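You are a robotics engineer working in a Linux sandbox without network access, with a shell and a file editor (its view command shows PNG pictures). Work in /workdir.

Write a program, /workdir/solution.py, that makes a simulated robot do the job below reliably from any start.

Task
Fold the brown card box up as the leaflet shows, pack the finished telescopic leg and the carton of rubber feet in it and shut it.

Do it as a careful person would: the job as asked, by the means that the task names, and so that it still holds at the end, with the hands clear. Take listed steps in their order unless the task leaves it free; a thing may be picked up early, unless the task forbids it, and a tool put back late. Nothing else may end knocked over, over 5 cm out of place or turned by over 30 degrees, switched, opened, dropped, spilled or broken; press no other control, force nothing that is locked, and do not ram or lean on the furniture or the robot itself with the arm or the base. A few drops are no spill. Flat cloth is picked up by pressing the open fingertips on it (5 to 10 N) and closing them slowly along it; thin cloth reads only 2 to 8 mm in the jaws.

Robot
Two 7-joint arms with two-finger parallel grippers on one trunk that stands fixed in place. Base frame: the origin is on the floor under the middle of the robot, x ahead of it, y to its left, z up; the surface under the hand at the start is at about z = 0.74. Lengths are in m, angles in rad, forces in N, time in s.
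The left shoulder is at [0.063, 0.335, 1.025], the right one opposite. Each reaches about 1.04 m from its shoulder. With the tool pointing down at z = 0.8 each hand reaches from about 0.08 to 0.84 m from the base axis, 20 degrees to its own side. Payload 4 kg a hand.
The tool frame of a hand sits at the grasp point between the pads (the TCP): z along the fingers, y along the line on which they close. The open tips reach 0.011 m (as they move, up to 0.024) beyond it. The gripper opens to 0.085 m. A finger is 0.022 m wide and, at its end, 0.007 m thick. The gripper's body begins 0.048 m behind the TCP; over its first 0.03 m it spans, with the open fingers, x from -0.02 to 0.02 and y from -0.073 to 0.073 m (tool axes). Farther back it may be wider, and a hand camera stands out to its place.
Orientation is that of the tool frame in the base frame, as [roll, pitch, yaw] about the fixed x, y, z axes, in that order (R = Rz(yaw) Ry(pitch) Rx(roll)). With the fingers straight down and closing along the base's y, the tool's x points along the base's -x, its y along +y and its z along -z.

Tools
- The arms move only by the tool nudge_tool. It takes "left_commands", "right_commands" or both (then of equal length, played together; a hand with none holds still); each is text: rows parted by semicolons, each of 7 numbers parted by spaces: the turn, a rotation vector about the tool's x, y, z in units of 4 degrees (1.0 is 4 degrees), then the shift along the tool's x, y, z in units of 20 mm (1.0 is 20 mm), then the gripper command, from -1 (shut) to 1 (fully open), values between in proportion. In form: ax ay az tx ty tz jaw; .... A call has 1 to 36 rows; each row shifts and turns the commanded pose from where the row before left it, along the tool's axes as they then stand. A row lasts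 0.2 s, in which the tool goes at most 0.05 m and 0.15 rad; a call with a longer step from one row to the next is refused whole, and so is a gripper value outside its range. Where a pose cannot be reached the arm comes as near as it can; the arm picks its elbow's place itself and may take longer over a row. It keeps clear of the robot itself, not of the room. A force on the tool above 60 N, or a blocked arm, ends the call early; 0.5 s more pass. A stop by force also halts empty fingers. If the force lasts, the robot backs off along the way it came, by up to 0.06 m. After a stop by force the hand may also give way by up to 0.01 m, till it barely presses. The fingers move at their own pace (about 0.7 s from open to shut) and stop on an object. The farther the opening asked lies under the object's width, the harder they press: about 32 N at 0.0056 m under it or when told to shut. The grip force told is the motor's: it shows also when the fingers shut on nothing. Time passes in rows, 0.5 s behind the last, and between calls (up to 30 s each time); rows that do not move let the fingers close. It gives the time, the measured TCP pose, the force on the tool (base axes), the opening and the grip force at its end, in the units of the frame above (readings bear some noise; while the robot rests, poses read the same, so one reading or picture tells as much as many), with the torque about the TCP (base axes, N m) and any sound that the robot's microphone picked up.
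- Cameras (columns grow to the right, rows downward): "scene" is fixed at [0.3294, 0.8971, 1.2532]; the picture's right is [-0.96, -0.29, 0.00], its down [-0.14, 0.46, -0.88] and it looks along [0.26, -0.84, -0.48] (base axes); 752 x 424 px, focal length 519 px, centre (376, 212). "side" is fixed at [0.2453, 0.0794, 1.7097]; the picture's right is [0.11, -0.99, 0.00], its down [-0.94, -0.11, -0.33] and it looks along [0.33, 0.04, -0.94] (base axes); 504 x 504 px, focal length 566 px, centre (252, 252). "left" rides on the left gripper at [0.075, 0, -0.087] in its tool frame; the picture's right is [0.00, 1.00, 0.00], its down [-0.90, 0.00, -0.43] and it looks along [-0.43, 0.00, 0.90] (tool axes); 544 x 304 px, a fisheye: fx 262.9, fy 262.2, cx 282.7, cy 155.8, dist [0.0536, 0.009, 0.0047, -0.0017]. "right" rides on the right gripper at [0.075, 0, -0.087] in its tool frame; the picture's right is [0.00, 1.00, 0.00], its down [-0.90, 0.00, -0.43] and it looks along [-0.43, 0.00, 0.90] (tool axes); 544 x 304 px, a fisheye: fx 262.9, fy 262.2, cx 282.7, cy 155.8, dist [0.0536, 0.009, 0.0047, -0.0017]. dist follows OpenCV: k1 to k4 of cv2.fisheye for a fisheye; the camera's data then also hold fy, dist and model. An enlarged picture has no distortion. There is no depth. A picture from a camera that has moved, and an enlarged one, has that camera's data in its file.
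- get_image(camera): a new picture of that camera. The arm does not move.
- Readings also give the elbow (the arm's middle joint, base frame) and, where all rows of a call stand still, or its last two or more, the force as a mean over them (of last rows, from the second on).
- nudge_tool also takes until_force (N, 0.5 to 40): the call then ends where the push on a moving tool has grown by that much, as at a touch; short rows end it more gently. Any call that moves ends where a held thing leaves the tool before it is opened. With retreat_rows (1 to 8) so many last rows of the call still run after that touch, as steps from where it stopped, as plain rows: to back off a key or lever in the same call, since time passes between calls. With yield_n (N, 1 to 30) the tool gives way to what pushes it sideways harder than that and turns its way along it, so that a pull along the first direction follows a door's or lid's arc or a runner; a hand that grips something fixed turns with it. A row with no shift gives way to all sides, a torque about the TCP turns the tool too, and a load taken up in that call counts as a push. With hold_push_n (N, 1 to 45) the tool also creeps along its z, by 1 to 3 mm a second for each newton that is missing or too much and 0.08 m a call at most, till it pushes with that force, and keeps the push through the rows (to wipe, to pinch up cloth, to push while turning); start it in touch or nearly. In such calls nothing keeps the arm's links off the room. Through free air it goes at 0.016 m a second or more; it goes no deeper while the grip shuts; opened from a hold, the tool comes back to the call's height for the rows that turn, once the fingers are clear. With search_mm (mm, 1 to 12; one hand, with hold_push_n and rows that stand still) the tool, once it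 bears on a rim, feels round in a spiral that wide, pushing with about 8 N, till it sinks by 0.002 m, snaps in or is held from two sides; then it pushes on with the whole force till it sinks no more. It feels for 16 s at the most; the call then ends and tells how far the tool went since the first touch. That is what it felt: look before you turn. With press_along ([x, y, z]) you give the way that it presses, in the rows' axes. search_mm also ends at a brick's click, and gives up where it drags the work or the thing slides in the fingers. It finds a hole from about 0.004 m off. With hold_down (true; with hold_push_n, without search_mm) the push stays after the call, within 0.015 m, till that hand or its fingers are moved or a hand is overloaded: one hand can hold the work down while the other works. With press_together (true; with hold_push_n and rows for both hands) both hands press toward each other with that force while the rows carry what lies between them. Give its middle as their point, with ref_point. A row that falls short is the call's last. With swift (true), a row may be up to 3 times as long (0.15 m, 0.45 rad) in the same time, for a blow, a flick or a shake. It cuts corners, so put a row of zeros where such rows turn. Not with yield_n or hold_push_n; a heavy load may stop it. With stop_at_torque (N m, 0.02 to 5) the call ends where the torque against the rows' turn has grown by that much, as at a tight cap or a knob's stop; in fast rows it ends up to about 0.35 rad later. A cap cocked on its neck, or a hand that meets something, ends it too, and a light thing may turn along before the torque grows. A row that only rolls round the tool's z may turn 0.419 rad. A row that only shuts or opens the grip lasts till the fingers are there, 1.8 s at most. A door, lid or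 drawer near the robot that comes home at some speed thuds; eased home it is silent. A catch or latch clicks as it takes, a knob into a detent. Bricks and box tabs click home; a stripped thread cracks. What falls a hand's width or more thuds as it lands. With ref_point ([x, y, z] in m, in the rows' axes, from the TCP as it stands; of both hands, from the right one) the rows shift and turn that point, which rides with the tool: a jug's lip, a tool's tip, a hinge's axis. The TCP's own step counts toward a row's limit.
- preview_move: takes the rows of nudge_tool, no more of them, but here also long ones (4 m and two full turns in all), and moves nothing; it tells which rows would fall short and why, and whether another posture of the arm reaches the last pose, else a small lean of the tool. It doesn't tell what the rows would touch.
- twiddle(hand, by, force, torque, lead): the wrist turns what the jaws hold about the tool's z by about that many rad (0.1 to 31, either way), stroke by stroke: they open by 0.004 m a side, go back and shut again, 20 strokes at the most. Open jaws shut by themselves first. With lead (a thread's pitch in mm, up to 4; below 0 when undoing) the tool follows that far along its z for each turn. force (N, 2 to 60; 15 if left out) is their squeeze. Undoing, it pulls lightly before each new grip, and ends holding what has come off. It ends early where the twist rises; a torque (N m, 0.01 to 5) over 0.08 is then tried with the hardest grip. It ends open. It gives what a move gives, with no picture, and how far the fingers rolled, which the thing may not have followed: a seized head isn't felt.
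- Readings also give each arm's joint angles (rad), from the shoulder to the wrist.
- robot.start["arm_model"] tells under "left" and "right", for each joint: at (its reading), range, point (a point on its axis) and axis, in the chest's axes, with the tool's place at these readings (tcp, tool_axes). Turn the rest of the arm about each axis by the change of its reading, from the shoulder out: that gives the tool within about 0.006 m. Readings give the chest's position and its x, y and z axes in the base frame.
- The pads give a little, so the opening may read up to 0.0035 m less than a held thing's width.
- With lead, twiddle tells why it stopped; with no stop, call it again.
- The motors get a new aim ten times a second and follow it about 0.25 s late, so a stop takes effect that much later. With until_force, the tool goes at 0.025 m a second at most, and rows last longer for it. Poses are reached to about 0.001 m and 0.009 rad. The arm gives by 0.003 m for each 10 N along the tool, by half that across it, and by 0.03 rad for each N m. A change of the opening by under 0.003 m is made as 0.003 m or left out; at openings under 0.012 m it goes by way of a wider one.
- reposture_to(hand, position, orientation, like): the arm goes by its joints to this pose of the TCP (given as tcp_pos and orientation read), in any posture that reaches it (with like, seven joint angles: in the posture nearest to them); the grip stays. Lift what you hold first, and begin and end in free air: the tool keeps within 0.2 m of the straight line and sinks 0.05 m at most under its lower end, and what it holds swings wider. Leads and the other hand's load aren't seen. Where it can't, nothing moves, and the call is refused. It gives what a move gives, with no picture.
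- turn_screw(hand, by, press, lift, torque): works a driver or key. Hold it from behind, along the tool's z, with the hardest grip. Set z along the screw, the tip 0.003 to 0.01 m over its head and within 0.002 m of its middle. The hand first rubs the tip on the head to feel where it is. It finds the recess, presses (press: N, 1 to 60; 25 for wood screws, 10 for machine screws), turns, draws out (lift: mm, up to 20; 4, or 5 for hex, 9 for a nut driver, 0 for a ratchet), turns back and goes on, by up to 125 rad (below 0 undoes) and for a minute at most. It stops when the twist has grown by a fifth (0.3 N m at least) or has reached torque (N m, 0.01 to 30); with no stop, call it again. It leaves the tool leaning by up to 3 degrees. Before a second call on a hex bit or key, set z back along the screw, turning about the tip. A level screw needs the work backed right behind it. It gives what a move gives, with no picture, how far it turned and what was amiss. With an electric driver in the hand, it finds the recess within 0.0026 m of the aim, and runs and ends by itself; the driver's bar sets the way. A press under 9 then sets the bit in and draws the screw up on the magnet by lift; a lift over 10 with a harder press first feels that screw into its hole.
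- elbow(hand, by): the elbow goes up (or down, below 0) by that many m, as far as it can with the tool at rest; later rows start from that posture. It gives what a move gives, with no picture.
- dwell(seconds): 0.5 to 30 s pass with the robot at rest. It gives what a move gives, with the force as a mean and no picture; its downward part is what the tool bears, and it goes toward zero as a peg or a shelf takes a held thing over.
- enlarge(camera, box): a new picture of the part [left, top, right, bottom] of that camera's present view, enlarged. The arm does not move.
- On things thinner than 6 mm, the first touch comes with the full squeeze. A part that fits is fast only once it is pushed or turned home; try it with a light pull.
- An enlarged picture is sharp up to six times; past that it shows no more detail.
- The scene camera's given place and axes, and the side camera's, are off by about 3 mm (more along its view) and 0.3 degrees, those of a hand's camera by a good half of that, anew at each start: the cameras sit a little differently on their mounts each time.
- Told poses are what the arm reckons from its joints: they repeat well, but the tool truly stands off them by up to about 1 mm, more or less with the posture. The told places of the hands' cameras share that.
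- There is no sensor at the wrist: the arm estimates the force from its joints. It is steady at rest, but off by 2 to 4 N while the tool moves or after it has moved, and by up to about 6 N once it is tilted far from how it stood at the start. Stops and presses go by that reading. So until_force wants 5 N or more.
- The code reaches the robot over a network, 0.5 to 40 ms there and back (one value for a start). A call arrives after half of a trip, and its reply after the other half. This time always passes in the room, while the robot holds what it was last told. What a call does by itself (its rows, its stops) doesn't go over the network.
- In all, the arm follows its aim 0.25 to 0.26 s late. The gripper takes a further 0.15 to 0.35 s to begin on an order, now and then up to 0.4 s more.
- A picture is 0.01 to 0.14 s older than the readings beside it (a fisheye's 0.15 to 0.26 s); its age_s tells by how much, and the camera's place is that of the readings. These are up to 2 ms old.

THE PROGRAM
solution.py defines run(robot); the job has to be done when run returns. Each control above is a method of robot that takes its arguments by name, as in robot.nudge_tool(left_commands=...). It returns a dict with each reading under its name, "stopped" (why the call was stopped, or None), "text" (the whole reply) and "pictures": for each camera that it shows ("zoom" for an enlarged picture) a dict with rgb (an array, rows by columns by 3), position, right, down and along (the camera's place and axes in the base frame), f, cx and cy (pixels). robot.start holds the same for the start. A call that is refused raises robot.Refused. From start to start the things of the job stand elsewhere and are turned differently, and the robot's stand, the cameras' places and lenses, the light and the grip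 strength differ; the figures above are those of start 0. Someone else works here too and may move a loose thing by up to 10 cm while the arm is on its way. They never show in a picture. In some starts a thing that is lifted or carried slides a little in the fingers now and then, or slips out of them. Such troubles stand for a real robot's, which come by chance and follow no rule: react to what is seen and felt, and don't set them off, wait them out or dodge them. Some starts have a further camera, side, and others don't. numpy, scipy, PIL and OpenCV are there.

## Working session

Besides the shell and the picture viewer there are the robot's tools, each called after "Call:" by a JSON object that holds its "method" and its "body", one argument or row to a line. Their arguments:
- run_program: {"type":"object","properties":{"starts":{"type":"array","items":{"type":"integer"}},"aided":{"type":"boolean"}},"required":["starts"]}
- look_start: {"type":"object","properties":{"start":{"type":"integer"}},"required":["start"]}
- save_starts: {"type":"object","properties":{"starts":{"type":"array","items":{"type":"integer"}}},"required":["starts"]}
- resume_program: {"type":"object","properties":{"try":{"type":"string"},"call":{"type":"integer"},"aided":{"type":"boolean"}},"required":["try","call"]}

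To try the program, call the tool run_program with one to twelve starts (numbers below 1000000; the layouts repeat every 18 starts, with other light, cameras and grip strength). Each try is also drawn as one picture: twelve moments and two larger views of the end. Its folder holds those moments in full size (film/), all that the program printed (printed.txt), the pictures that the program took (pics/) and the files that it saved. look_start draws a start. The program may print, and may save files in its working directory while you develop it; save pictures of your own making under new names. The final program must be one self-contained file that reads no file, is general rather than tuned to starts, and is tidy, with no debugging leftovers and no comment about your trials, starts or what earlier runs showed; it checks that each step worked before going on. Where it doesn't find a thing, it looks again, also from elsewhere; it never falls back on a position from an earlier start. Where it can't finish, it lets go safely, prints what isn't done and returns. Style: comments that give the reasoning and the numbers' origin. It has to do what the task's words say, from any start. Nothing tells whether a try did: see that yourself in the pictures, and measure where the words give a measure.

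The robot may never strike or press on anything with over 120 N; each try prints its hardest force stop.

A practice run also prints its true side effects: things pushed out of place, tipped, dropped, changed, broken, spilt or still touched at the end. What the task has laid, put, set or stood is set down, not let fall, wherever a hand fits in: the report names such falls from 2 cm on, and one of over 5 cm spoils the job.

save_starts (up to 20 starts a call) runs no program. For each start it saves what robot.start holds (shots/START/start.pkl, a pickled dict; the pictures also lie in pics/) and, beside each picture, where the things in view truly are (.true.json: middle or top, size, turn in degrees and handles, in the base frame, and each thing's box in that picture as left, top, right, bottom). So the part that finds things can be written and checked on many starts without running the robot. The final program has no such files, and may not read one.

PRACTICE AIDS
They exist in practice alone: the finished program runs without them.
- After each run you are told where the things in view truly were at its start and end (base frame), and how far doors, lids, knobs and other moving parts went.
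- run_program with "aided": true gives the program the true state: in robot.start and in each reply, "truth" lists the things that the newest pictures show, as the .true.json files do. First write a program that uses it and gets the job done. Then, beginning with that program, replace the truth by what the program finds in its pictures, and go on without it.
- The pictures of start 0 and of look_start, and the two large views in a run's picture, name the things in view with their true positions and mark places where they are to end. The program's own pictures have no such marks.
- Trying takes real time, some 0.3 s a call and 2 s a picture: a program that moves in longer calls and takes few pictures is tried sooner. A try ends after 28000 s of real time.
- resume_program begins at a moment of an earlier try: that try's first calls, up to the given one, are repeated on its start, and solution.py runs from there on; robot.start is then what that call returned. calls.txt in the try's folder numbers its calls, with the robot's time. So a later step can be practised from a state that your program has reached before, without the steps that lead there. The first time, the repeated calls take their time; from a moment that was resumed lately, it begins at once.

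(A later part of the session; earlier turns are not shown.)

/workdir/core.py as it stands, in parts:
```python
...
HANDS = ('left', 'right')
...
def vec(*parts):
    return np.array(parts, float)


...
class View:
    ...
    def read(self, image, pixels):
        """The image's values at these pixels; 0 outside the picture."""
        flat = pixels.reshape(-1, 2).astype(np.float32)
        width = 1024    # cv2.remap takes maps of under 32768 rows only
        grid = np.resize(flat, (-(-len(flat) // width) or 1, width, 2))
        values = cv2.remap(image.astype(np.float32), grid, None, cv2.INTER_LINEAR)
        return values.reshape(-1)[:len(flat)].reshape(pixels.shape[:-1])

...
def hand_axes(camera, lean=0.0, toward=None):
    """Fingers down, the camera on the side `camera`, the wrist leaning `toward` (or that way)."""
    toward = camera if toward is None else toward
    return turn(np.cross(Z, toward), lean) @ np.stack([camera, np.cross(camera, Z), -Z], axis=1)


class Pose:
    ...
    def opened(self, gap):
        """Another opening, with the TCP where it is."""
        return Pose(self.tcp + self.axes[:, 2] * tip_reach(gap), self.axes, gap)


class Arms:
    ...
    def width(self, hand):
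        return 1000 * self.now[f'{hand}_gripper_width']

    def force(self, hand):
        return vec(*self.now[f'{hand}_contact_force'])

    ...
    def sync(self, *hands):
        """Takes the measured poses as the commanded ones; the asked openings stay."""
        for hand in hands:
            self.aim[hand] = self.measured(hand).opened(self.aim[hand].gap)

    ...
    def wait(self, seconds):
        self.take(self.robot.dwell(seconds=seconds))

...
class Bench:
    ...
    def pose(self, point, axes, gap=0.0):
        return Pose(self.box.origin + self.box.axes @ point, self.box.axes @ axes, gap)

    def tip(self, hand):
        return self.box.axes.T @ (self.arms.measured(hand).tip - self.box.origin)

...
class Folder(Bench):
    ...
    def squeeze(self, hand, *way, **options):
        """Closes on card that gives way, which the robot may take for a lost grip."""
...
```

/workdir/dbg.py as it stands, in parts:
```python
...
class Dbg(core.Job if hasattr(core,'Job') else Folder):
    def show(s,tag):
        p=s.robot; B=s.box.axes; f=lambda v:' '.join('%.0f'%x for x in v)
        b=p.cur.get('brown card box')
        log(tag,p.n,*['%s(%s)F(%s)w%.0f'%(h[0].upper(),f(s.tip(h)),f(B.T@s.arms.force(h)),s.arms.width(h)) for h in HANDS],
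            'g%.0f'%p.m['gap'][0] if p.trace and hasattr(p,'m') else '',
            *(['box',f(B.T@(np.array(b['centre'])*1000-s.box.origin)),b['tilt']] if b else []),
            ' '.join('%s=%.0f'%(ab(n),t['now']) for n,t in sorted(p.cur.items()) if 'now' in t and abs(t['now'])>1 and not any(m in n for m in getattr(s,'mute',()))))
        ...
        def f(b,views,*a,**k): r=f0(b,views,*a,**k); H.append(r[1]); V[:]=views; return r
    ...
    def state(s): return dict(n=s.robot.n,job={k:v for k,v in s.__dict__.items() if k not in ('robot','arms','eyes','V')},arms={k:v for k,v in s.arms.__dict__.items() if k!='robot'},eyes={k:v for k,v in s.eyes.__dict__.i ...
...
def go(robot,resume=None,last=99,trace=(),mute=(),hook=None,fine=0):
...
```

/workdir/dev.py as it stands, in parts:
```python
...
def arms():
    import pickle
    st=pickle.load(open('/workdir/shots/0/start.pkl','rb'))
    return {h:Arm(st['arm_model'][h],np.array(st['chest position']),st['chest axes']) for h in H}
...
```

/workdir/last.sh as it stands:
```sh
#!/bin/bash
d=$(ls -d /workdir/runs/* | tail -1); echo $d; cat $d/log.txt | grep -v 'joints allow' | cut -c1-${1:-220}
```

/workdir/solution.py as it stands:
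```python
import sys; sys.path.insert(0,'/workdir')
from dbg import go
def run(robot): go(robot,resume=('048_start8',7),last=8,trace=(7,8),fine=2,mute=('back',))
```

Call:
{"method": "resume_program", "body": {
  "try": "048_start8",
  "call": 253,
  "aided": true
}}

```text
start 8: the program ran to its end; ended at 629 s after 176 calls; force stops 0; side effects: spares box is still touched; spares box left back ear is still touched; picture: runs/049_start8/film.png
truly, at the start (base frame, m): brown card box middle [0.463, 0.151, 0.741], turned -81.0 degrees; finished telescopic leg middle [0.431, -0.073, 0.76], turned 3.0 degrees; brown card box inside top [0.465, 0.151, 0.743], turned -81.0 degrees; carton of rubber feet middle [0.43, -0.136, 0.76], turned 3.0 degrees; brown card box left back ear middle [0.535, 0.287, 0.741], turned to 0.0 degrees (shut 90.0, open 0.0); brown card box left side middle [0.444, 0.273, 0.741], turned to 0.0 degrees (shut 90.0, open 0.0); order board middle [0.439, -0.105, 0.752], turned -87.0 degrees; brown card box left lid wing middle [0.628, 0.289, 0.741], turned to 0.0 degrees (shut 90.0, open 0.0); brown card box left front ear middle [0.353, 0.258, 0.741], turned to -0.0 degrees (shut 90.0, open 0.0); brown card box back wall middle [0.555, 0.165, 0.741], turned to -0.0 degrees (shut 90.0, open 0.0); brown card box right side middle [0.482, 0.029, 0.741], turned to 0.0 degrees (shut 90.0, open 0.0); brown card box lid middle [0.642, 0.179, 0.741], turned to -0.0 degrees (shut 90.0, open 0.0); brown card box right back ear middle [0.573, 0.043, 0.741], turned to 0.0 degrees (shut 90.0, open 0.0); brown card box right front ear middle [0.39, 0.015, 0.741], turned to -0.0 degrees (shut 90.0, open 0.0); brown card box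 front wall middle [0.371, 0.137, 0.741], turned to -0.0 degrees (shut 90.0, open 0.0); brown card box lid flap middle [0.724, 0.191, 0.741], turned to 0.0 degrees (shut 90.0, open 0.0)
truly, at the end (base frame, m): brown card box middle [0.484, 0.191, 0.741], turned -89.0 degrees; finished telescopic leg middle [0.431, -0.073, 0.76], turned 3.0 degrees; brown card box inside top [0.485, 0.191, 0.743], turned -89.0 degrees; carton of rubber feet middle [0.43, -0.136, 0.76], turned 3.0 degrees; brown card box back wall middle [0.577, 0.193, 0.741], turned to 0.3 degrees (shut 90.0, open 0.0); brown card box inner wall middle [0.408, 0.19, 0.8], turned to 47.7 degrees (shut 90.0, open 0.0); brown card box right back ear middle [0.549, 0.124, 0.77], turned to 87.6 degrees (shut 90.0, open 0.0); brown card box left back ear middle [0.547, 0.259, 0.768], turned to 87.0 degrees (shut 90.0, open 0.0); brown card box wall top middle [0.384, 0.19, 0.785], turned to 57.3 degrees (shut 90.0, open 0.0); brown card box front wall middle [0.4, 0.19, 0.762], turned to 49.8 degrees (shut 90.0, open 0.0); brown card box right front ear middle [0.42, 0.122, 0.77], turned to 87.6 degrees (shut 90.0, open 0.0); brown card box left front ear middle [0.418, 0.257, 0.768], turned to 87.8 degrees (shut 90.0, open 0.0); brown card box right side middle [0.485, 0.093, 0.768], turned to 86.5 degrees (shut 90.0, open 0.0); brown card box left side middle [0.482, 0.288, 0.768], turned to 90.7 degrees (shut 90.0, open 0.0); brown card box lid middle [0.665, 0.194, 0.742], turned to -0.3 degrees (shut 90.0, open 0.0); brown card box right lid wing middle [0.67, 0.083, 0.742], turned to 0.0 degrees (shut 90.0, open 0.0)
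truly, parts that move: brown card box left back ear turns from 90 (shut) to 0 (open) degrees: 0 at the start, -17.8 to 149 on the way, 87 at the end; brown card box left side turns from 90 (shut) to 0 (open) degrees: 0 at the start, 0 to 93.5 on the way, 90.7 at the end; brown card box left lid wing turns from 90 (shut) to 0 (open) degrees: 0 at the start, 0 to 0 on the way, 0 at the end; brown card box left front ear turns from 90 (shut) to 0 (open) degrees: -0 at the start, -17.9 to 153.5 on the way, 87.8 at the end; brown card box back wall turns from 90 (shut) to 0 (open) degrees: -0 at the start, -0 to 0.3 on the way, 0.3 at the end; brown card box right side turns from 90 (shut) to 0 (open) degrees: 0 at the start, 0 to 92 on the way, 86.5 at the end; brown card box lid turns from 90 (shut) to 0 (open) degrees: -0 at the start, -0.3 to -0 on the way, -0.3 at the end; brown card box right back ear turns from 90 (shut) to 0 (open) degrees: 0 at the start, -12.3 to 149.6 on the way, 87.6 at the end
```

```bash
cd /workdir && ./last.sh 170 | head -70
```

```text
/workdir/runs/049_start8
== step 7 inner wall rolled over call 253 t=379 real=0
  . 254 L(-42 9 6)F(-5 5 40)w0 R(-201 -0 99)F(0 -1 -2)w45 g139 box 1 1 1 0 fw=39 lfe=83 ls=84 rfe=88 rs=86
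  . 255 L(-46 8 21)F(-2 -0 0)w0 R(-200 0 99)F(-0 -1 -1)w45 g143 box -0 -0 1 0 fw=39 lfe=83 ls=84 rfe=88 rs=86
  . 256 L(-46 8 99)F(-1 -1 2)w0 R(-200 0 99)F(0 -1 -1)w45 g159 box -0 -0 1 0 fw=39 lfe=83 ls=84 rfe=88 rs=86
  . 257 L(42 -6 98)F(-2 1 1)w0 R(-200 0 99)F(0 -0 -0)w45 g172 box -0 -0 1 0 fw=39 lfe=83 ls=84 rfe=88 rs=86
  . 258 L(42 -5 13)F(-1 -1 1)w0 R(-200 0 99)F(0 -0 -0)w45 g171 box -0 1 1 0 fw=39 lfe=83 ls=84 rfe=88 rs=86
  . 259 L(43 -6 7)F(-1 0 2)w0 R(-200 0 99)F(0 -0 -1)w45 g171 box -0 5 1 0 fw=38 lfe=84 ls=88 rfe=88 rs=86
  . 260 L(43 -6 6)F(-8 0 31)w0 R(-201 -0 99)F(0 -1 -0)w45 g169 box -0 5 1 0 fw=38 lfe=85 ls=89 rfe=88 rs=86
  loc 263 [479.6 192.    0.7] err [ 0.4 -0.4  0.2] hits 123 0.98 x1
  . 264 L(43 -9 6)F(-8 0 31)w0 R(-201 -3 100)F(-0 -0 -0)w45 g170 box -1 0 1 0 fw=38 lfe=85 ls=89 rfe=88 rs=86
  . 265 L(43 -9 6)F(-7 0 31)w0 R(-200 0 100)F(-0 -0 -1)w45 g163 box -1 0 1 0 fw=38 lfe=85 ls=90 rfe=88 rs=86
  . 266 L(43 -9 6)F(-7 -0 30)w0 R(-200 -0 52)F(1 -0 -1)w45 g165 box -1 0 1 0 fw=38 lfe=86 ls=90 rfe=88 rs=86
  . 267 L(43 -10 6)F(-7 -0 30)w0 R(-177 -0 56)F(0 -1 -1)w45 g169 box 0 0 1 0 fw=48 iw=1 lfe=87 ls=90 rfe=88 rs=86 wt=2
  . 268 L(43 -10 6)F(-7 -0 30)w0 R(-158 0 77)F(1 -0 -0)w45 g165 box 0 0 1 0 fw=57 iw=2 lfe=87 ls=90 rfe=88 rs=86 wt=3
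  . 269 L(44 -10 6)F(-6 -0 30)w0 R(-129 0 88)F(-2 -1 -1)w45 g164 box 0 0 1 0 fw=70 iw=4 lfe=88 ls=90 rfe=88 rs=86 wt=4
  . 270 L(44 -10 6)F(-6 -0 30)w0 R(-96 -0 92)F(-1 -1 -2)w44 g164 box 0 0 1 0 fw=86 iw=4 lfe=89 ls=90 rfe=89 rs=86 wt=5
  . 271 L(44 -10 6)F(-6 -0 30)w0 R(-85 0 93)F(-1 1 -0)w50 g166 box 0 0 1 0 fw=90 iw=7 lfe=90 ls=90 rfe=90 rs=86 wt=8
  . 272 L(44 -10 6)F(-6 -0 30)w0 R(-76 0 87)F(-3 1 -0)w55 g166 box 0 0 1 0 fw=90 iw=12 lfe=90 ls=90 rfe=90 rs=86 wt=14
  . 273 L(44 -10 6)F(-6 -0 30)w0 R(-66 0 83)F(-2 -0 2)w56 g169 box 0 0 1 0 fw=90 iw=14 lfe=90 ls=90 rfe=91 rs=86 wt=24
  . 274 L(44 -10 6)F(-5 -0 30)w0 R(-57 0 73)F(-2 -0 1)w56 g172 box 0 0 1 0 fw=90 iw=14 lfe=90 ls=90 rfe=92 rs=86 wt=41
  . 275 L(44 -10 6)F(-6 -0 30)w0 R(-50 0 64)F(-2 -1 2)w56 g176 box 0 0 1 0 fw=90 iw=13 lfe=90 ls=90 rfe=93 rs=86 wt=54
  . 276 L(45 -10 6)F(-5 -0 30)w0 R(-47 0 59)F(-2 -1 2)w56 g178 box 0 0 1 0 fw=90 iw=13 lfe=90 ls=90 rfe=94 rs=86 wt=62
  . 277 L(45 -10 6)F(-6 -0 29)w0 R(-47 0 53)F(-0 0 3)w56 g178 box 1 0 1 0 fw=90 iw=13 lfe=90 ls=90 rfe=95 rs=87 wt=72
  . 278 L(45 -10 6)F(-5 -0 30)w0 R(-48 0 48)F(-1 0 3)w52 g168 box 1 0 1 0 fw=90 iw=12 lfe=90 ls=90 rfe=95 rs=88 wt=82
  . 279 L(45 -10 6)F(-5 -0 29)w0 R(-46 0 40)F(1 -0 3)w47 g155 box 1 0 1 0 fw=90 iw=13 lfe=90 ls=90 rfe=94 rs=90 wt=96
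  . 280 L(45 -10 6)F(-5 -0 30)w0 R(-47 0 34)F(1 -1 4)w40 g144 box 1 0 1 0 fw=90 iw=24 lfe=90 ls=90 rfe=93 rs=90 wt=98
  STOP 281 stopped in row 1 (right hand): the held thing left the tool; the commanded pose is now the measured one
  . 281 L(45 -10 6)F(-5 -0 30)w0 R(-51 -0 26)F(-1 0 -0)w32 g147 box 1 0 1 0 fw=90 iw=42 lfe=90 ls=90 rfe=92 rs=90 wt=98
  . 282 L(45 -10 6)F(-5 -0 30)w0 R(-51 0 26)F(1 -1 4)w31 g146 box 1 0 1 0 fw=90 iw=43 lfe=90 ls=90 rfe=91 rs=90 wt=98
  . 283 L(45 -10 6)F(-5 -0 30)w0 R(-49 1 21)F(-0 -0 4)w35 g143 box 1 0 1 0 fw=90 iw=43 lfe=90 ls=90 rfe=91 rs=90 wt=98
  . 284 L(44 -10 6)F(-5 -0 29)w0 R(-51 1 17)F(0 0 5)w32 g144 box 1 0 1 0 fw=90 iw=49 lfe=90 ls=90 rfe=90 rs=90 wt=98
  STOP 285 stopped in row 3 (right hand): the held thing left the tool; the commanded pose is now the measured one
  . 285 L(44 -10 6)F(-5 -0 30)w0 R(-53 0 13)F(1 2 -2)w28 g146 box 1 0 1 0 fw=90 iw=57 lfe=90 ls=90 rfe=90 rs=90 wt=98
  . 286 L(44 -10 6)F(-5 -0 30)w0 R(-53 0 13)F(2 1 2)w28 g146 box 1 0 1 0 fw=90 iw=58 lfe=90 ls=90 rfe=90 rs=90 wt=98
  . 287 L(44 -10 6)F(-5 -0 29)w0 R(-54 0 12)F(3 1 2)w26 g147 box 1 0 1 0 fw=90 iw=61 lfe=90 ls=90 rfe=90 rs=90 wt=97
  . 288 L(45 -10 6)F(-5 -0 29)w0 R(-55 0 12)F(3 -1 2)w24 g149 box 1 0 1 0 fw=89 iw=65 lfe=90 ls=90 rfe=90 rs=90 wt=95
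  . 289 L(45 -10 6)F(-5 -0 29)w0 R(-56 1 13)F(4 1 3)w22 g150 box 1 0 1 0 fw=89 iw=73 lfe=90 ls=90 rfe=90 rs=90 wt=90
  . 290 L(45 -10 6)F(-5 -0 30)w0 R(-57 0 13)F(7 1 1)w20 g151 box 1 0 1 0 fw=89 iw=82 lfe=90 ls=90 rfe=90 rs=90 wt=84
  . 291 L(45 -10 6)F(-5 -0 30)w0 R(-57 0 13)F(7 1 1)w20 g152 box 1 0 1 0 fw=89 iw=83 lfe=90 ls=90 rfe=90 rs=90 wt=83
  . 293 L(45 -10 6)F(-5 -0 29)w0 R(-57 0 14)F(2 -0 -0)w30 g151 box 1 0 1 0 fw=88 iw=76 lfe=90 ls=90 rfe=90 rs=90 wt=82
  . 294 L(45 -10 6)F(-5 -0 30)w0 R(-64 -0 90)F(1 -1 -1)w30 g162 box 1 0 1 0 fw=52 iw=48 lfe=88 ls=90 rfe=88 rs=86 wt=57
  loc 298 [480.6 191.4   1.1] err [-0.  -0.4  0.2] hits 297 0.95 x1 fw 52/52 iw 36/48 wt 53/57
PRINT inner wall rolled over: not yet as it should be
  . 299 L(44 -10 6)F(-5 -1 29)w0 R(-64 1 114)F(2 -1 -2)w30 g160 box 0 1 1 0 fw=52 iw=48 lfe=88 ls=90 rfe=88 rs=86 wt=57
  . 300 L(44 -10 6)F(-5 -0 30)w0 R(-140 -1 114)F(-0 -0 -1)w45 g166 box 0 1 1 0 fw=52 iw=48 lfe=88 ls=90 rfe=88 rs=86 wt=57
  . 301 L(44 -10 6)F(-5 -0 29)w0 R(-141 0 115)F(-0 -1 -1)w45 g165 box 0 1 1 0 fw=52 iw=48 lfe=88 ls=90 rfe=88 rs=86 wt=57
  . 302 L(44 -10 6)F(-5 -0 30)w0 R(-141 -0 78)F(-0 1 -0)w45 g165 box 0 1 1 0 fw=52 iw=48 lfe=88 ls=90 rfe=88 rs=86 wt=57
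  . 303 L(44 -10 6)F(-5 -0 30)w0 R(-116 0 72)F(-0 1 -1)w45 g167 box 0 1 1 0 fw=52 iw=48 lfe=88 ls=90 rfe=88 rs=86 wt=57
  . 304 L(44 -10 6)F(-5 -1 29)w0 R(-93 -0 77)F(-0 0 -2)w45 g169 box 0 1 1 0 fw=52 iw=48 lfe=88 ls=90 rfe=88 rs=86 wt=57
  . 305 L(44 -10 6)F(-5 -0 30)w0 R(-72 -0 74)F(0 1 -1)w45 g173 box 0 1 1 0 fw=52 iw=48 lfe=88 ls=90 rfe=88 rs=86 wt=57
  . 306 L(44 -10 6)F(-5 -1 30)w0 R(-49 -0 67)F(-1 1 0)w45 g179 box 0 1 1 0 fw=55 iw=48 lfe=88 ls=90 rfe=88 rs=86 wt=61
  . 307 L(44 -10 6)F(-4 -0 29)w0 R(-50 -0 64)F(-0 1 4)w56 g178 box 0 1 1 0 fw=50 iw=51 lfe=87 ls=90 rfe=86 rs=88 wt=66
  . 308 L(44 -10 6)F(-4 -0 29)w0 R(-50 0 61)F(-5 -1 8)w58 g179 box 0 1 1 0 fw=51 iw=51 lfe=88 ls=90 rfe=88 rs=90 wt=68
  . 309 L(44 -10 6)F(-4 -0 29)w0 R(-51 1 56)F(-6 -1 8)w59 g180 box 0 1 1 0 fw=52 iw=51 lfe=90 ls=90 rfe=91 rs=90 wt=68
  . 310 L(44 -10 6)F(-4 -0 29)w0 R(-52 1 51)F(-6 -0 7)w57 g171 box 0 1 1 0 fw=54 iw=50 lfe=99 ls=90 rfe=100 rs=90 wt=68
  . 311 L(44 -10 6)F(-4 -0 29)w0 R(-50 2 42)F(-1 2 3)w52 g157 box 0 1 1 0 fw=67 iw=49 lfe=88 ls=90 rfe=117 rs=92 wt=67
  . 312 L(44 -10 6)F(-4 -1 29)w0 R(-50 2 36)F(-1 -0 6)w46 g146 box 0 1 1 0 fw=66 iw=50 lfe=88 ls=90 rfe=112 rs=91 wt=67
  . 313 L(44 -10 6)F(-4 -1 29)w0 R(-50 1 32)F(4 2 7)w48 g146 box 0 1 1 0 fw=66 iw=51 lfe=88 ls=90 rfe=111 rs=91 wt=66
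  . 314 L(44 -10 6)F(-4 -1 29)w0 R(-51 1 23)F(-1 -1 6)w52 g144 box 0 1 1 0 fw=66 iw=53 lfe=88 ls=90 rfe=107 rs=91 wt=64
  STOP 315 stopped in row 3 (right hand): the held thing left the tool; the commanded pose is now the measured one
  . 315 L(44 -10 6)F(-4 -1 29)w0 R(-51 1 22)F(-2 -3 5)w52 g145 box 0 1 1 0 fw=65 iw=53 lfe=88 ls=90 rfe=102 rs=91 wt=64
  . 316 L(44 -10 6)F(-4 -1 29)w0 R(-51 1 18)F(1 -0 4)w54 g143 box 0 1 1 0 fw=64 iw=53 lfe=88 ls=90 rfe=92 rs=90 wt=65
  . 317 L(44 -10 6)F(-4 -1 29)w0 R(-53 1 16)F(2 0 4)w58 g144 box 0 1 1 0 fw=62 iw=52 lfe=88 ls=90 rfe=88 rs=90 wt=65
  . 318 L(44 -10 6)F(-4 -1 29)w0 R(-55 1 15)F(1 -0 4)w60 g146 box 0 1 1 0 fw=58 iw=52 lfe=88 ls=90 rfe=88 rs=90 wt=66
  . 319 L(44 -10 6)F(-4 -1 29)w0 R(-57 1 15)F(1 -0 4)w61 g149 box 0 1 1 0 fw=55 iw=52 lfe=88 ls=90 rfe=88 rs=90 wt=66
  . 320 L(44 -10 6)F(-4 -1 29)w0 R(-59 1 16)F(1 -1 4)w60 g151 box 0 1 1 0 fw=53 iw=52 lfe=88 ls=90 rfe=88 rs=90 wt=67
  . 321 L(44 -10 6)F(-4 -1 29)w0 R(-63 1 15)F(0 1 3)w60 g154 box 1 1 1 0 fw=48 iw=52 lfe=87 ls=90 rfe=87 rs=90 wt=68
  . 322 L(44 -10 6)F(-4 -1 29)w0 R(-63 1 15)F(-0 0 4)w60 g156 box 1 1 1 0 fw=48 iw=52 lfe=87 ls=90 rfe=87 rs=90 wt=68
  . 324 L(45 -10 6)F(-3 -1 29)w0 R(-64 1 17)F(-1 -1 3)w57 g157 box 1 1 1 0 fw=48 iw=52 lfe=88 ls=90 rfe=88 rs=90 wt=68
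```

```bash
cd /workdir && for r in 025 026 027; do echo == $r; cat runs/${r}_*/solution.py; cat runs/${r}_*/log.txt | cut -c1-190 | tail -22; done
```

```text
== 025
import sys; sys.path.insert(0,'/workdir')
from steps import *
def run(robot):
    g=Job(robot); g.see()
    g.repose('left',*g.T((0,168,180),tool(-Z,Y))[:2]); g.repose('right',*g.T((0,-60,180),holdR(-1))[:2])
    g.hold('right',0,-45,holdR(-1)); g.see(); side(g,1)
    g.mv('right',[g.T((0,-45,90),holdR(-1)),g.T((0,-168,90),tool(-Z,-Y))])
    g.hold('left',0,45,holdR(1)); g.see(1); side(g,-1)
    for e in (-1,1): g.see(); ear(g,-1,e)
    g.mv('left',[g.T((0,45,90),holdR(1)),g.T((0,150,100),tool(-Z,X))])
    g.hold('right',0,-30,holdR(-1))
    for e in (-1,1): g.see(); ear(g,1,e)
    front(g); g.mute=('back',)
    R=tool(-Z,-Y); h='right'
    g.mv(h,[g.T((-100,-120,130),R,45),g.T((-215,0,130),R,45),g.T((-215,0,56),R,45)]); g.show('start')
    g.mv(h,[rollpose(g,*x) for x in [(25,0,38,0,45),(40,0,38,0,45),(50,0,40,5,45),(60,0,42,10,45),(70,0,42,15,45),(80,0,42,20,45),(90,0,42,20,45)]],v=0.05)
    for th,rho,r,tau,gap in [(91,15,43,20,50),(91,30,43,20,55),(91,45,43,20,55),(91,60,43,20,55),(90,75,43,20,55),(89,85,43,20,55),(88,95,43,15,55),(88,105,42,10,52),(90,120,41,5,46),(90,135,40,0,38),(90,150,40,0,29),(90,160,40,0,23),(90,170,40,0,16),(90,180,40,0,9),(90,180,40,0,3)]:
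        r=g.mv(h,rollpose(g,th,rho,r,tau,gap),v=0.05); g.show('%d %d w%.1f G%.0f'%(th,rho,g.last['right_gripper_width']*1000,g.last['right_grasp_force']))
        if rho in (75,105,135,160) or gap==3: g.zoom('scene',g.W(-50,0,50),0.2,'a%03d'%rho)
    g.mv(h,(None,None,-0.3),pad=3); g.up(h,100); g.show('free'); g.zoom('scene',g.W(-50,0,50),0.2,'b')
edge L(-43.6 9.5 5.8)F(-6 6 40) R(-110.2 -109.2 0.2)F(1 -1 -0) box 0 0 1 8 0 fw=7.5 lbe=87.4 lfe=85.5 ls=85.3 rbe=87.1 rfe=87.1 rs=84.3
pry L(-43.4 9.7 5.7)F(-6 7 40) R(-76.9 -108.6 36.7)F(-6 -15 1) box 0 0 1 8 0 fw=70.7 lbe=87.4 lfe=86.8 ls=85.0 rbe=87.1 rfe=87.1 rs=84.3
set L(-43.0 9.9 5.7)F(-6 7 40) R(-97.1 -116.7 26.3)F(0 1 -0) box 1 0 1 8 0 fw=37.5 lbe=87.4 lfe=85.6 ls=85.0 rbe=87.1 rfe=87.1 rs=84.2
  STOP row 3 (left hand): the force on the tool changed 
start L(41.1 -0.3 5.8)F(-6 5 31) R(-216.1 -0.2 56.2)F(0 0 -0) box 0 0 1 8 0 fw=37.3 lfe=85.5 ls=85.0 rfe=87.0 rs=84.2
91 15 w50.0 G0 L(41.7 -0.6 5.8)F(-5 4 30) R(-85.0 0.1 91.2)F(-1 -0 -1) box 1 -1 1 8 0 fw=90.5 iw=6.9 lfe=90.4 ls=84.6 rfe=90.5 rs=84.2 wt=7.9
91 30 w54.7 G0 L(41.8 -0.7 5.8)F(-5 4 30) R(-76.6 0.2 87.1)F(-3 -1 2) box 1 -1 1 8 0 fw=90.6 iw=12.0 lfe=91.4 ls=84.6 rfe=91.4 rs=84.2 wt=13.9
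91 45 w55.6 G0 L(41.9 -0.7 5.8)F(-5 4 30) R(-66.2 0.2 81.8)F(-2 -0 2) box 1 -1 1 8 0 fw=90.7 iw=13.5 lfe=93.4 ls=84.5 rfe=93.2 rs=84.1 wt=24.9
91 60 w55.2 G1 L(41.9 -0.7 5.8)F(-5 4 30) R(-58.6 0.3 72.1)F(-2 -1 2) box 1 -1 1 8 0 fw=90.7 iw=13.5 lfe=93.4 ls=84.5 rfe=93.5 rs=84.1 wt=41.3
90 75 w55.6 G0 L(41.9 -0.7 5.8)F(-5 4 30) R(-50.0 -0.1 63.6)F(-3 -1 2) box 1 -1 1 8 0 fw=90.9 iw=13.2 lfe=96.2 ls=84.4 rfe=96.0 rs=84.1 wt=54.5
89 85 w56.0 G0 L(42.0 -0.7 5.8)F(-5 4 30) R(-47.0 0.1 58.3)F(-2 -2 3) box 1 -1 1 8 0 fw=91.0 iw=13.2 lfe=97.5 ls=84.5 rfe=97.5 rs=84.5 wt=61.7
88 95 w56.0 G1 L(42.0 -0.7 5.8)F(-5 4 30) R(-46.7 0.2 54.5)F(-2 -2 4) box 1 -1 1 8 0 fw=91.0 iw=15.5 lfe=98.7 ls=85.0 rfe=98.7 rs=85.0 wt=67.0
88 105 w53.2 G2 L(42.0 -0.7 5.8)F(-5 4 30) R(-47.1 0.4 50.3)F(0 -1 5) box 1 -1 1 8 0 fw=90.8 iw=23.9 lfe=98.2 ls=86.0 rfe=98.2 rs=86.0 wt=69.5
90 120 w46.3 G1 L(42.0 -0.8 5.8)F(-5 4 30) R(-47.0 0.4 39.3)F(-0 0 3) box 1 -1 1 8 0 fw=90.6 iw=35.7 lfe=94.4 ls=87.9 rfe=94.4 rs=87.9 wt=77.9
90 135 w39.2 G1 L(42.0 -0.9 5.5)F(-5 4 30) R(-48.9 0.4 32.6)F(1 0 2) box 1 -1 1 8 0 fw=87.7 iw=34.9 lfe=89.6 ls=89.4 rfe=89.6 rs=89.4 wt=93.0
90 150 w30.4 G2 L(42.0 -0.9 5.5)F(-5 4 30) R(-52.4 0.7 25.7)F(0 -1 4) box 1 -1 1 8 0 fw=88.7 iw=45.9 lfe=89.7 ls=90.0 rfe=89.9 rs=90.0 wt=97.3
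  STOP row 1 (right hand): the held thing left the tool;
90 160 w23.9 G3 L(42.0 -0.9 5.5)F(-5 4 30) R(-55.2 0.3 21.3)F(0 1 -0) box 1 -1 1 8 0 fw=88.8 iw=58.6 lfe=89.5 ls=90.0 rfe=89.5 rs=90.0 wt=97.1
90 170 w21.6 G13 L(42.0 -0.9 5.5)F(-5 4 30) R(-56.4 0.3 20.3)F(4 -0 5) box 1 -1 1 8 0 fw=88.9 iw=63.7 lfe=89.6 ls=90.0 rfe=89.6 rs=90.0 wt=96.4
90 180 w21.1 G21 L(42.0 -1.0 5.5)F(-5 4 30) R(-56.6 0.3 20.3)F(7 -0 7) box 1 -1 1 8 0 fw=88.9 iw=66.0 lfe=89.6 ls=90.0 rfe=89.6 rs=90.0 wt=94.7
90 180 w21.1 G20 L(42.0 -1.0 5.5)F(-5 4 30) R(-56.6 0.3 20.3)F(2 -2 8) box 1 -1 1 8 0 fw=88.9 iw=66.3 lfe=89.6 ls=90.0 rfe=89.6 rs=90.0 wt=94.5
free L(42.1 -1.0 5.5)F(-5 4 29) R(-60.7 -0.1 93.0)F(-1 -1 -2) box 2 -1 1 8 0 fw=51.9 iw=35.6 lfe=85.6 ls=87.3 rfe=87.2 rs=86.6 wt=54.9
== 026
import sys; sys.path.insert(0,'/workdir')
from steps import *
def run(robot):
    g=Job(robot); g.see(1); g.mute=('back',)
    R=tool(-Z,-Y); h='right'
    def st(t): g.show('%s w%.1f G%.0f'%(t,g.last['right_gripper_width']*1000,g.last['right_grasp_force']))
    st('at')
    for u,z,gap in [(-51,17,34),(-52,13,31),(-54,10,27),(-56,9,22),(-58,9,17),(-60,9,12),(-63,9,6),(-63,9,0)]:
        r=g.mv(h,g.T((u,0,z),R,gap),v=0.05,pad=2); st('gap%d'%gap)
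    g.wait(2); st('wait')
    g.zoom('scene',g.W(-50,0,50),0.2,'a')
    for dz in (2,2,2):
        g.rel(h,(0,0,dz)); st('up')
    g.mv(h,(None,None,-0.3),pad=3); g.up(h,100); g.show('free'); g.zoom('scene',g.W(-50,0,50),0.2,'b')
at w30.4 G2 L(41.0 0.1 6.1)F(-5 4 30) R(-53.2 1.2 25.6)F(0 -1 4) box 0 0 1 8 0 fw=88.7 iw=45.9 lfe=89.7 ls=90.0 rfe=89.8 rs=90.0 wt=97.3
gap34 w34.9 G2 L(41.0 0.1 6.1)F(-5 4 30) R(-51.3 -0.1 15.5)F(2 1 3) box 0 0 1 8 0 fw=89.2 iw=49.7 lfe=89.6 ls=90.0 rfe=89.6 rs=90.0 wt=97.2
gap31 w31.6 G1 L(41.0 0.1 6.1)F(-5 4 30) R(-52.5 -0.2 11.8)F(1 0 3) box 0 0 1 8 0 fw=89.2 iw=55.1 lfe=89.6 ls=90.0 rfe=89.6 rs=90.0 wt=97.3
gap27 w28.4 G2 L(41.0 0.1 6.1)F(-5 4 30) R(-55.2 -0.5 7.5)F(3 0 2) box 0 0 1 8 0 fw=89.1 iw=62.1 lfe=89.6 ls=90.0 rfe=89.6 rs=90.0 wt=97.3
gap22 w26.5 G9 L(41.1 -0.0 6.1)F(-5 4 30) R(-54.8 -0.6 7.4)F(4 -0 2) box 0 0 1 8 0 fw=88.9 iw=63.7 lfe=89.6 ls=90.0 rfe=89.6 rs=90.0 wt=96.3
gap17 w23.2 G12 L(41.1 -0.0 6.1)F(-5 4 30) R(-56.4 -0.6 7.5)F(5 -0 2) box 0 0 1 8 0 fw=88.8 iw=75.4 lfe=89.5 ls=90.0 rfe=89.5 rs=89.9 wt=88.1
gap12 w18.8 G14 L(41.1 -0.0 6.1)F(-5 4 30) R(-58.7 -0.6 7.7)F(4 -0 3) box 0 0 1 8 0 fw=88.9 iw=91.1 lfe=89.6 ls=90.0 rfe=89.5 rs=89.7 wt=77.9
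gap6 w14.4 G16 L(41.0 -0.1 6.1)F(-5 4 30) R(-60.7 -0.5 7.8)F(5 1 3) box 0 0 1 8 0 fw=89.4 iw=102.9 lfe=89.6 ls=89.9 rfe=89.6 rs=89.7 wt=71.2
gap0 w12.5 G12 L(41.0 -0.1 6.1)F(-5 3 30) R(-61.7 -0.6 8.0)F(4 0 3) box 0 0 1 8 0 fw=89.7 iw=106.4 lfe=89.6 ls=89.9 rfe=89.6 rs=89.7 wt=69.8
wait w9.2 G22 L(41.0 -0.1 6.1)F(-5 4 30) R(-63.3 -0.7 7.7)F(3 -1 2) box 0 -1 1 8 0 fw=89.9 iw=109.0 lfe=89.6 ls=89.9 rfe=89.6 rs=89.6 wt=71.1
up w9.2 G22 L(41.0 -0.1 6.1)F(-5 3 30) R(-63.3 -0.7 7.7)F(5 0 0) box 0 -1 1 8 0 fw=89.9 iw=108.8 lfe=89.6 ls=89.9 rfe=89.6 rs=89.6 wt=71.4
up w9.2 G22 L(41.0 -0.2 6.1)F(-5 4 30) R(-63.3 -0.7 7.7)F(6 1 -5) box 0 -1 1 8 0 fw=89.9 iw=108.7 lfe=89.6 ls=89.9 rfe=89.6 rs=89.6 wt=71.5
up w9.2 G22 L(41.0 -0.3 6.2)F(-5 3 30) R(-63.3 -0.9 8.7)F(7 2 -6) box 0 -1 2 8 0 fw=89.9 iw=108.6 lfe=89.6 ls=89.9 rfe=89.6 rs=89.6 wt=71.5
free L(41.0 -0.4 6.1)F(-5 3 29) R(-65.2 -0.2 103.4)F(-1 0 -1) box 1 -1 1 8 0 fw=89.6 iw=102.7 lfe=89.6 ls=89.9 rfe=89.6 rs=89.6 wt=76.3
== 027
import sys; sys.path.insert(0,'/workdir')
from steps import *
def run(robot):
    g=Job(robot); g.see(1); g.mute=('ear','side')
    R=tool(-Z,-Y); h='right'
    def st(t): g.show('%s w%.1f G%.0f'%(t,g.last['right_gripper_width']*1000,g.last['right_grasp_force']))
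    g.mv(h,g.T((-62,0,80),R),pad=4); g.mv(h,g.T((-62,0,62),R))
    r=g.mv(h,g.T((-62,0,50),R),until_force=6,v=0.01); st('touch')
    for i in range(4): r=g.rel(h,(0,0,-3),v=0.02); st('press')
    print(r['text'], r.keys())
    g.up(h,80); st('free')
    HR=tool(rax(Y,20)@-Z,X)
    g.up('left',100); g.hold('left',175,20,HR,30); g.see()
    g.mv(h,g.T((-63,-20,80),R,35),pad=3); g.mv(h,g.T((-63,-20,25),R,35)); g.mv(h,g.T((-63,-20,25),R,0),pad=5); st('pinch')
    H0=np.array([66.5,0,1.5])
    P=lambda a,gap=0:g.T(H0+rax(Y,a)@(np.array([-63,-20,25])-H0),rax(Y,a)@R,gap)
    for a in (5,10,15,20,25,30,35,40,45):
        g.mv(h,P(a),v=0.06); st('a%d'%a)
    g.zoom('scene',g.W(50,0,80),0.35,'a')
    g.wait(3)
    g.mv(h,[P(a) for a in (35,22)],v=0.06); g.mv(h,P(22,30),pad=4); st('open')
    g.mv(h,(g.cmd[h][0]-g.cmd[h][1][:,2]*0.06,None)); st('free')
    g.zoom('scene',g.W(50,0,80),0.35,'b')
right_elbow: [0.2339, -0.0539, 1.2911]
right joints allow a turn about the tool's z of: [1.222, -6.109]
chest position: [-0.0007, -0.0004, 1.0248]
chest axes: [[1.0, 0.0, 0.0009], [0.0, 1.0, 0.0003], [-0.0009, -0.0003, 1.0]] dict_keys(['stopped', 'text', 'clock', 'left_tcp_pos', 'left_orientation', 'left_contact_force', 'left_still pre
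free w0.0 G16 L(40.9 -0.2 6.1)F(-4 3 30) R(-61.6 0.0 68.7)F(1 -0 -1) box 0 0 1 8 0 fw=89.5 iw=94.0 wt=85.2
  STOP row 4 (left hand): the force on the tool changed 
pinch w9.7 G21 L(173.3 22.3 6.1)F(-10 4 29) R(-63.1 -20.5 25.0)F(0 -0 -0) box 1 0 2 8 0 fw=89.6 iw=95.0 llw=1.3 wt=85.5
a5 w9.7 G22 L(173.3 22.3 5.8)F(-9 4 29) R(-60.4 -20.5 36.2)F(-1 -2 -2) box 1 0 8 8 5 bw=3.3 fw=89.9 iw=95.0 llw=1.3 l=1.2 wt=85.5
a10 w9.7 G22 L(173.5 22.3 5.8)F(-9 3 29) R(-57.4 -20.5 46.7)F(-1 -2 -0) box 2 0 14 8 9 bw=6.0 fw=90.3 iw=95.0 llw=1.3 l=2.7 wt=85.5
a15 w9.7 G22 L(173.5 22.3 5.8)F(-9 4 29) R(-53.3 -20.2 57.8)F(0 -3 -1) box 3 -1 20 8 14 bw=10.0 fw=90.4 iw=95.0 llw=1.3 l=3.6 wt=85.5
a20 w9.7 G22 L(173.6 22.3 5.8)F(-9 4 29) R(-47.9 -20.4 69.0)F(-3 -4 0) box 5 0 27 8 19 bw=14.4 fw=90.4 iw=95.0 llw=1.3 l=4.2 wt=85.5
a25 w9.7 G22 L(173.6 22.1 5.8)F(-9 4 29) R(-42.1 -20.1 78.8)F(-3 -3 2) box 7 0 32 8 23 bw=19.1 fw=90.5 iw=95.0 llw=1.3 l=4.3 wt=85.5
  TEXT right hand out of reach, approached as far as the arm can: row 1 (row 1: the arm would meet the other arm; short by 0.006 m and 0.035 rad)
a30 w9.7 G22 L(173.6 22.1 5.8)F(-9 3 29) R(-41.8 -20.1 78.8)F(-2 -2 2) box 7 0 32 8 24 bw=19.6 fw=90.4 iw=95.0 llw=1.3 l=4.0 wt=85.4
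  TEXT right hand out of reach, approached as far as the arm can: row 1 (row 1: the arm would meet the other arm; short by 0.006 m and 0.052 rad)
a35 w9.7 G22 L(173.6 22.1 5.8)F(-9 3 29) R(-41.7 -20.1 78.9)F(-2 -2 2) box 7 0 32 8 24 bw=19.8 fw=90.5 iw=95.0 llw=1.3 l=3.9 wt=85.5
  TEXT right hand out of reach, approached as far as the arm can: row 1 (row 1: the arm would meet the other arm; short by 0.006 m and 0.052 rad)
a40 w9.7 G22 L(173.7 22.1 5.8)F(-8 3 29) R(-41.7 -20.1 78.5)F(-2 -2 2) box 7 0 31 8 24 bw=20.1 fw=90.5 iw=95.0 llw=1.3 l=3.6 wt=85.5
  TEXT right hand out of reach, approached as far as the arm can: row 1 (row 1: the arm would meet the other arm; short by 0.006 m and 0.052 rad)
a45 w9.7 G22 L(173.7 22.1 5.8)F(-9 3 29) R(-41.7 -20.1 78.3)F(-2 -1 1) box 7 0 31 8 24 bw=20.3 fw=90.4 iw=95.0 llw=1.3 l=3.4 wt=85.5
open w29.5 G0 L(174.2 22.0 5.8)F(-9 1 28) R(-61.7 -19.8 29.6)F(0 -1 0) box 2 1 6 8 4 bw=3.5 fw=89.5 iw=94.1 llw=1.3 wt=85.1
free w29.5 G0 L(174.3 22.0 5.8)F(-8 1 29) R(-60.6 -20.1 88.7)F(0 -0 -1) box 2 1 6 8 4 bw=3.5 fw=89.5 iw=94.1 llw=1.3 rlw=1.1 wt=85.1
```

```bash
cd /workdir
python3 - <<'E'
p='dbg.py'; s=open(p).read()
s=s.replace("'%s(%s)F(%s)w%.0f'%(h[0].upper(),f(s.tip(h)),f(B.T@s.arms.force(h)),s.arms.width(h))","'%s(%s)F(%s)w%.0fG%.0f'%(h[0].upper(),f(s.tip(h)),f(B.T@s.arms.force(h)),s.arms.width(h),s.arms.now[h+'_grasp_force'])")
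s=s.replace("for h in HANDS],\n","for h in HANDS if h not in getattr(s,'mute',())],\n")
open(p,'w').write(s)
E
cat > solution.py <<'E'
import sys; sys.path.insert(0,'/workdir')
from dbg import go,log
from core import *
def hook(j):
    j.arms.wait(0.5); j.arms.sync(*HANDS); j.arms.aim['right']=j.arms.aim['right'].opened(29)
    j.box.state[:3]=[480.6,191.6,1.0]
    j.robot.trace=True; axes=hand_axes(-Y)
    def seq(L):
        for u,z,gap in L: j.squeeze('right',j.pose(vec(u,0,z),axes,gap),speed=50,still=2)
    seq([(-51,13,34),(-52,8,31),(-54,4.5,27),(-56,4.5,22),(-58,4.5,17),(-60,4.5,12),(-63,4.5,6),(-63,4.5,0)])
    j.arms.wait(2); j.show('end')
def run(robot): go(robot,resume=('049_start8',7),last=-1,hook=hook,mute=('back','left','ear','side'))
E
```

```text
(no output)
```

Call:
{"method": "resume_program", "body": {
  "try": "049_start8",
  "call": 281,
  "aided": true
}}

```text
start 8: the program ran to its end; ended at 430 s after 10 calls; force stops 0; side effects: spares box is still touched; spares box front is still touched; spares box inner is still touched; spares box left back ear is still touched; picture: runs/050_start8/film.png
truly, at the start (base frame, m): brown card box middle [0.463, 0.151, 0.741], turned -81.0 degrees; finished telescopic leg middle [0.431, -0.073, 0.76], turned 3.0 degrees; brown card box inside top [0.465, 0.151, 0.743], turned -81.0 degrees; carton of rubber feet middle [0.43, -0.136, 0.76], turned 3.0 degrees; brown card box left back ear middle [0.535, 0.287, 0.741], turned to 0.0 degrees (shut 90.0, open 0.0); brown card box left side middle [0.444, 0.273, 0.741], turned to 0.0 degrees (shut 90.0, open 0.0); order board middle [0.439, -0.105, 0.752], turned -87.0 degrees; brown card box left lid wing middle [0.628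, 0.289, 0.741], turned to 0.0 degrees (shut 90.0, open 0.0); brown card box left front ear middle [0.353, 0.258, 0.741], turned to -0.0 degrees (shut 90.0, open 0.0); brown card box back wall middle [0.555, 0.165, 0.741], turned to -0.0 degrees (shut 90.0, open 0.0); brown card box right side middle [0.482, 0.029, 0.741], turned to 0.0 degrees (shut 90.0, open 0.0); brown card box lid middle [0.642, 0.179, 0.741], turned to -0.0 degrees (shut 90.0, open 0.0); brown card box right back ear middle [0.573, 0.043, 0.741], turned to 0.0 degrees (shut 90.0, open 0.0); brown card box right front ear middle [0.39, 0.015, 0.741], turned to -0.0 degrees (shut 90.0, open 0.0); brown card box front wall middle [0.371, 0.137, 0.741], turned to -0.0 degrees (shut 90.0, open 0.0); brown card box lid flap middle [0.724, 0.191, 0.741], turned to 0.0 degrees (shut 90.0, open 0.0)
truly, at the end (base frame, m): brown card box middle [0.481, 0.192, 0.741], turned -89.0 degrees; finished telescopic leg middle [0.431, -0.073, 0.76], turned 3.0 degrees; brown card box inside top [0.482, 0.192, 0.743], turned -89.0 degrees; carton of rubber feet middle [0.43, -0.136, 0.76], turned 3.0 degrees; brown card box inner wall middle [0.424, 0.191, 0.771], turned to 97.7 degrees (shut 90.0, open 0.0); brown card box front wall middle [0.414, 0.191, 0.768], turned to 89.2 degrees (shut 90.0, open 0.0); brown card box wall top middle [0.417, 0.191, 0.796], turned to 73.7 degrees (shut 90.0, open 0.0); brown card box back wall middle [0.574, 0.193, 0.741], turned to 0.2 degrees (shut 90.0, open 0.0); brown card box right back ear middle [0.546, 0.126, 0.768], turned to 87.8 degrees (shut 90.0, open 0.0); brown card box left front ear middle [0.416, 0.258, 0.768], turned to 89.6 degrees (shut 90.0, open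 0.0); brown card box right front ear middle [0.419, 0.124, 0.768], turned to 89.6 degrees (shut 90.0, open 0.0); brown card box left back ear middle [0.545, 0.26, 0.768], turned to 86.4 degrees (shut 90.0, open 0.0); brown card box right side middle [0.482, 0.095, 0.768], turned to 90.2 degrees (shut 90.0, open 0.0); brown card box left side middle [0.479, 0.288, 0.768], turned to 90.1 degrees (shut 90.0, open 0.0); brown card box lid middle [0.662, 0.195, 0.742], turned to -0.1 degrees (shut 90.0, open 0.0); brown card box right lid wing middle [0.667, 0.083, 0.742], turned to 0.0 degrees (shut 90.0, open 0.0)
truly, parts that move: brown card box left back ear turns from 90 (shut) to 0 (open) degrees: 0 at the start, 0 to 87 on the way, 86.4 at the end; brown card box left side turns from 90 (shut) to 0 (open) degrees: 0 at the start, 0 to 90.1 on the way, 90.1 at the end; brown card box left lid wing turns from 90 (shut) to 0 (open) degrees: 0 at the start, 0 to 0 on the way, 0 at the end; brown card box left front ear turns from 90 (shut) to 0 (open) degrees: -0 at the start, -0 to 90.1 on the way, 89.6 at the end; brown card box back wall turns from 90 (shut) to 0 (open) degrees: -0 at the start, -0 to 0.2 on the way, 0.2 at the end; brown card box right side turns from 90 (shut) to 0 (open) degrees: 0 at the start, 0 to 90.5 on the way, 90.2 at the end; brown card box lid turns from 90 (shut) to 0 (open) degrees: -0 at the start, -0.1 to -0 on the way, -0.1 at the end; brown card box right back ear turns from 90 (shut) to 0 (open) degrees: 0 at the start, 0 to 87.8 on the way, 87.8 at the end
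```

```bash
cd /workdir && ./last.sh 170 | head -70
```

```text
/workdir/runs/050_start8
  . 255 R(-50 2 17)F(-1 0 4)w36G3 g143 box 0 0 1 0 fw=90 iw=46 wt=98
  . 256 R(-52 2 12)F(-2 -0 4)w32G3 g144 box 0 0 1 0 fw=90 iw=52 wt=98
  . 257 R(-54 2 9)F(-1 -0 4)w28G2 g144 box 0 0 1 0 fw=90 iw=59 wt=98
  . 258 R(-55 1 8)F(0 -1 4)w26G9 g147 box 0 0 1 0 fw=89 iw=63 wt=97
  . 259 R(-56 1 8)F(2 -0 2)w25G18 g146 box 0 0 1 0 fw=89 iw=68 wt=93
  . 260 R(-56 1 8)F(3 -0 3)w23G19 g149 box 0 0 1 0 fw=89 iw=76 wt=88
  . 261 R(-58 1 8)F(6 1 3)w20G17 g150 box 0 0 1 0 fw=89 iw=85 wt=82
  . 262 R(-58 1 8)F(5 1 4)w20G17 g151 box 0 0 1 0 fw=89 iw=86 wt=81
end 263 R(-60 1 8)F(3 0 4)w16G18 g153 box 0 0 1 0 fw=89 iw=98 wt=74
== end call 263 real=10
```

```bash
cd /workdir && cat > solution.py <<'E'
import sys; sys.path.insert(0,'/workdir')
from dbg import go,log
from core import *
def hook(j):
    j.arms.wait(0.5); j.arms.sync(*HANDS); j.arms.aim['right']=j.arms.aim['right'].opened(29)
    j.box.state[:3]=[480.6,191.6,1.0]
    j.robot.trace=True; axes=hand_axes(-Y)
    def seq(L):
        for u,z,gap in L: j.squeeze('right',j.pose(vec(u,0,z),axes,gap),speed=30,still=0)
    seq([(-51,13,34),(-54,8,34),(-58,4.5,34),(-62,4.5,34),(-66,6,34),(-70,8,34),(-74,10,34),(-78,12,34),(-81,14,34)])
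    j.arms.wait(2); j.show('end')
def run(robot): go(robot,resume=('049_start8',7),last=-1,hook=hook,mute=('back','ear','side'))
E
```

```text
(no output)
```

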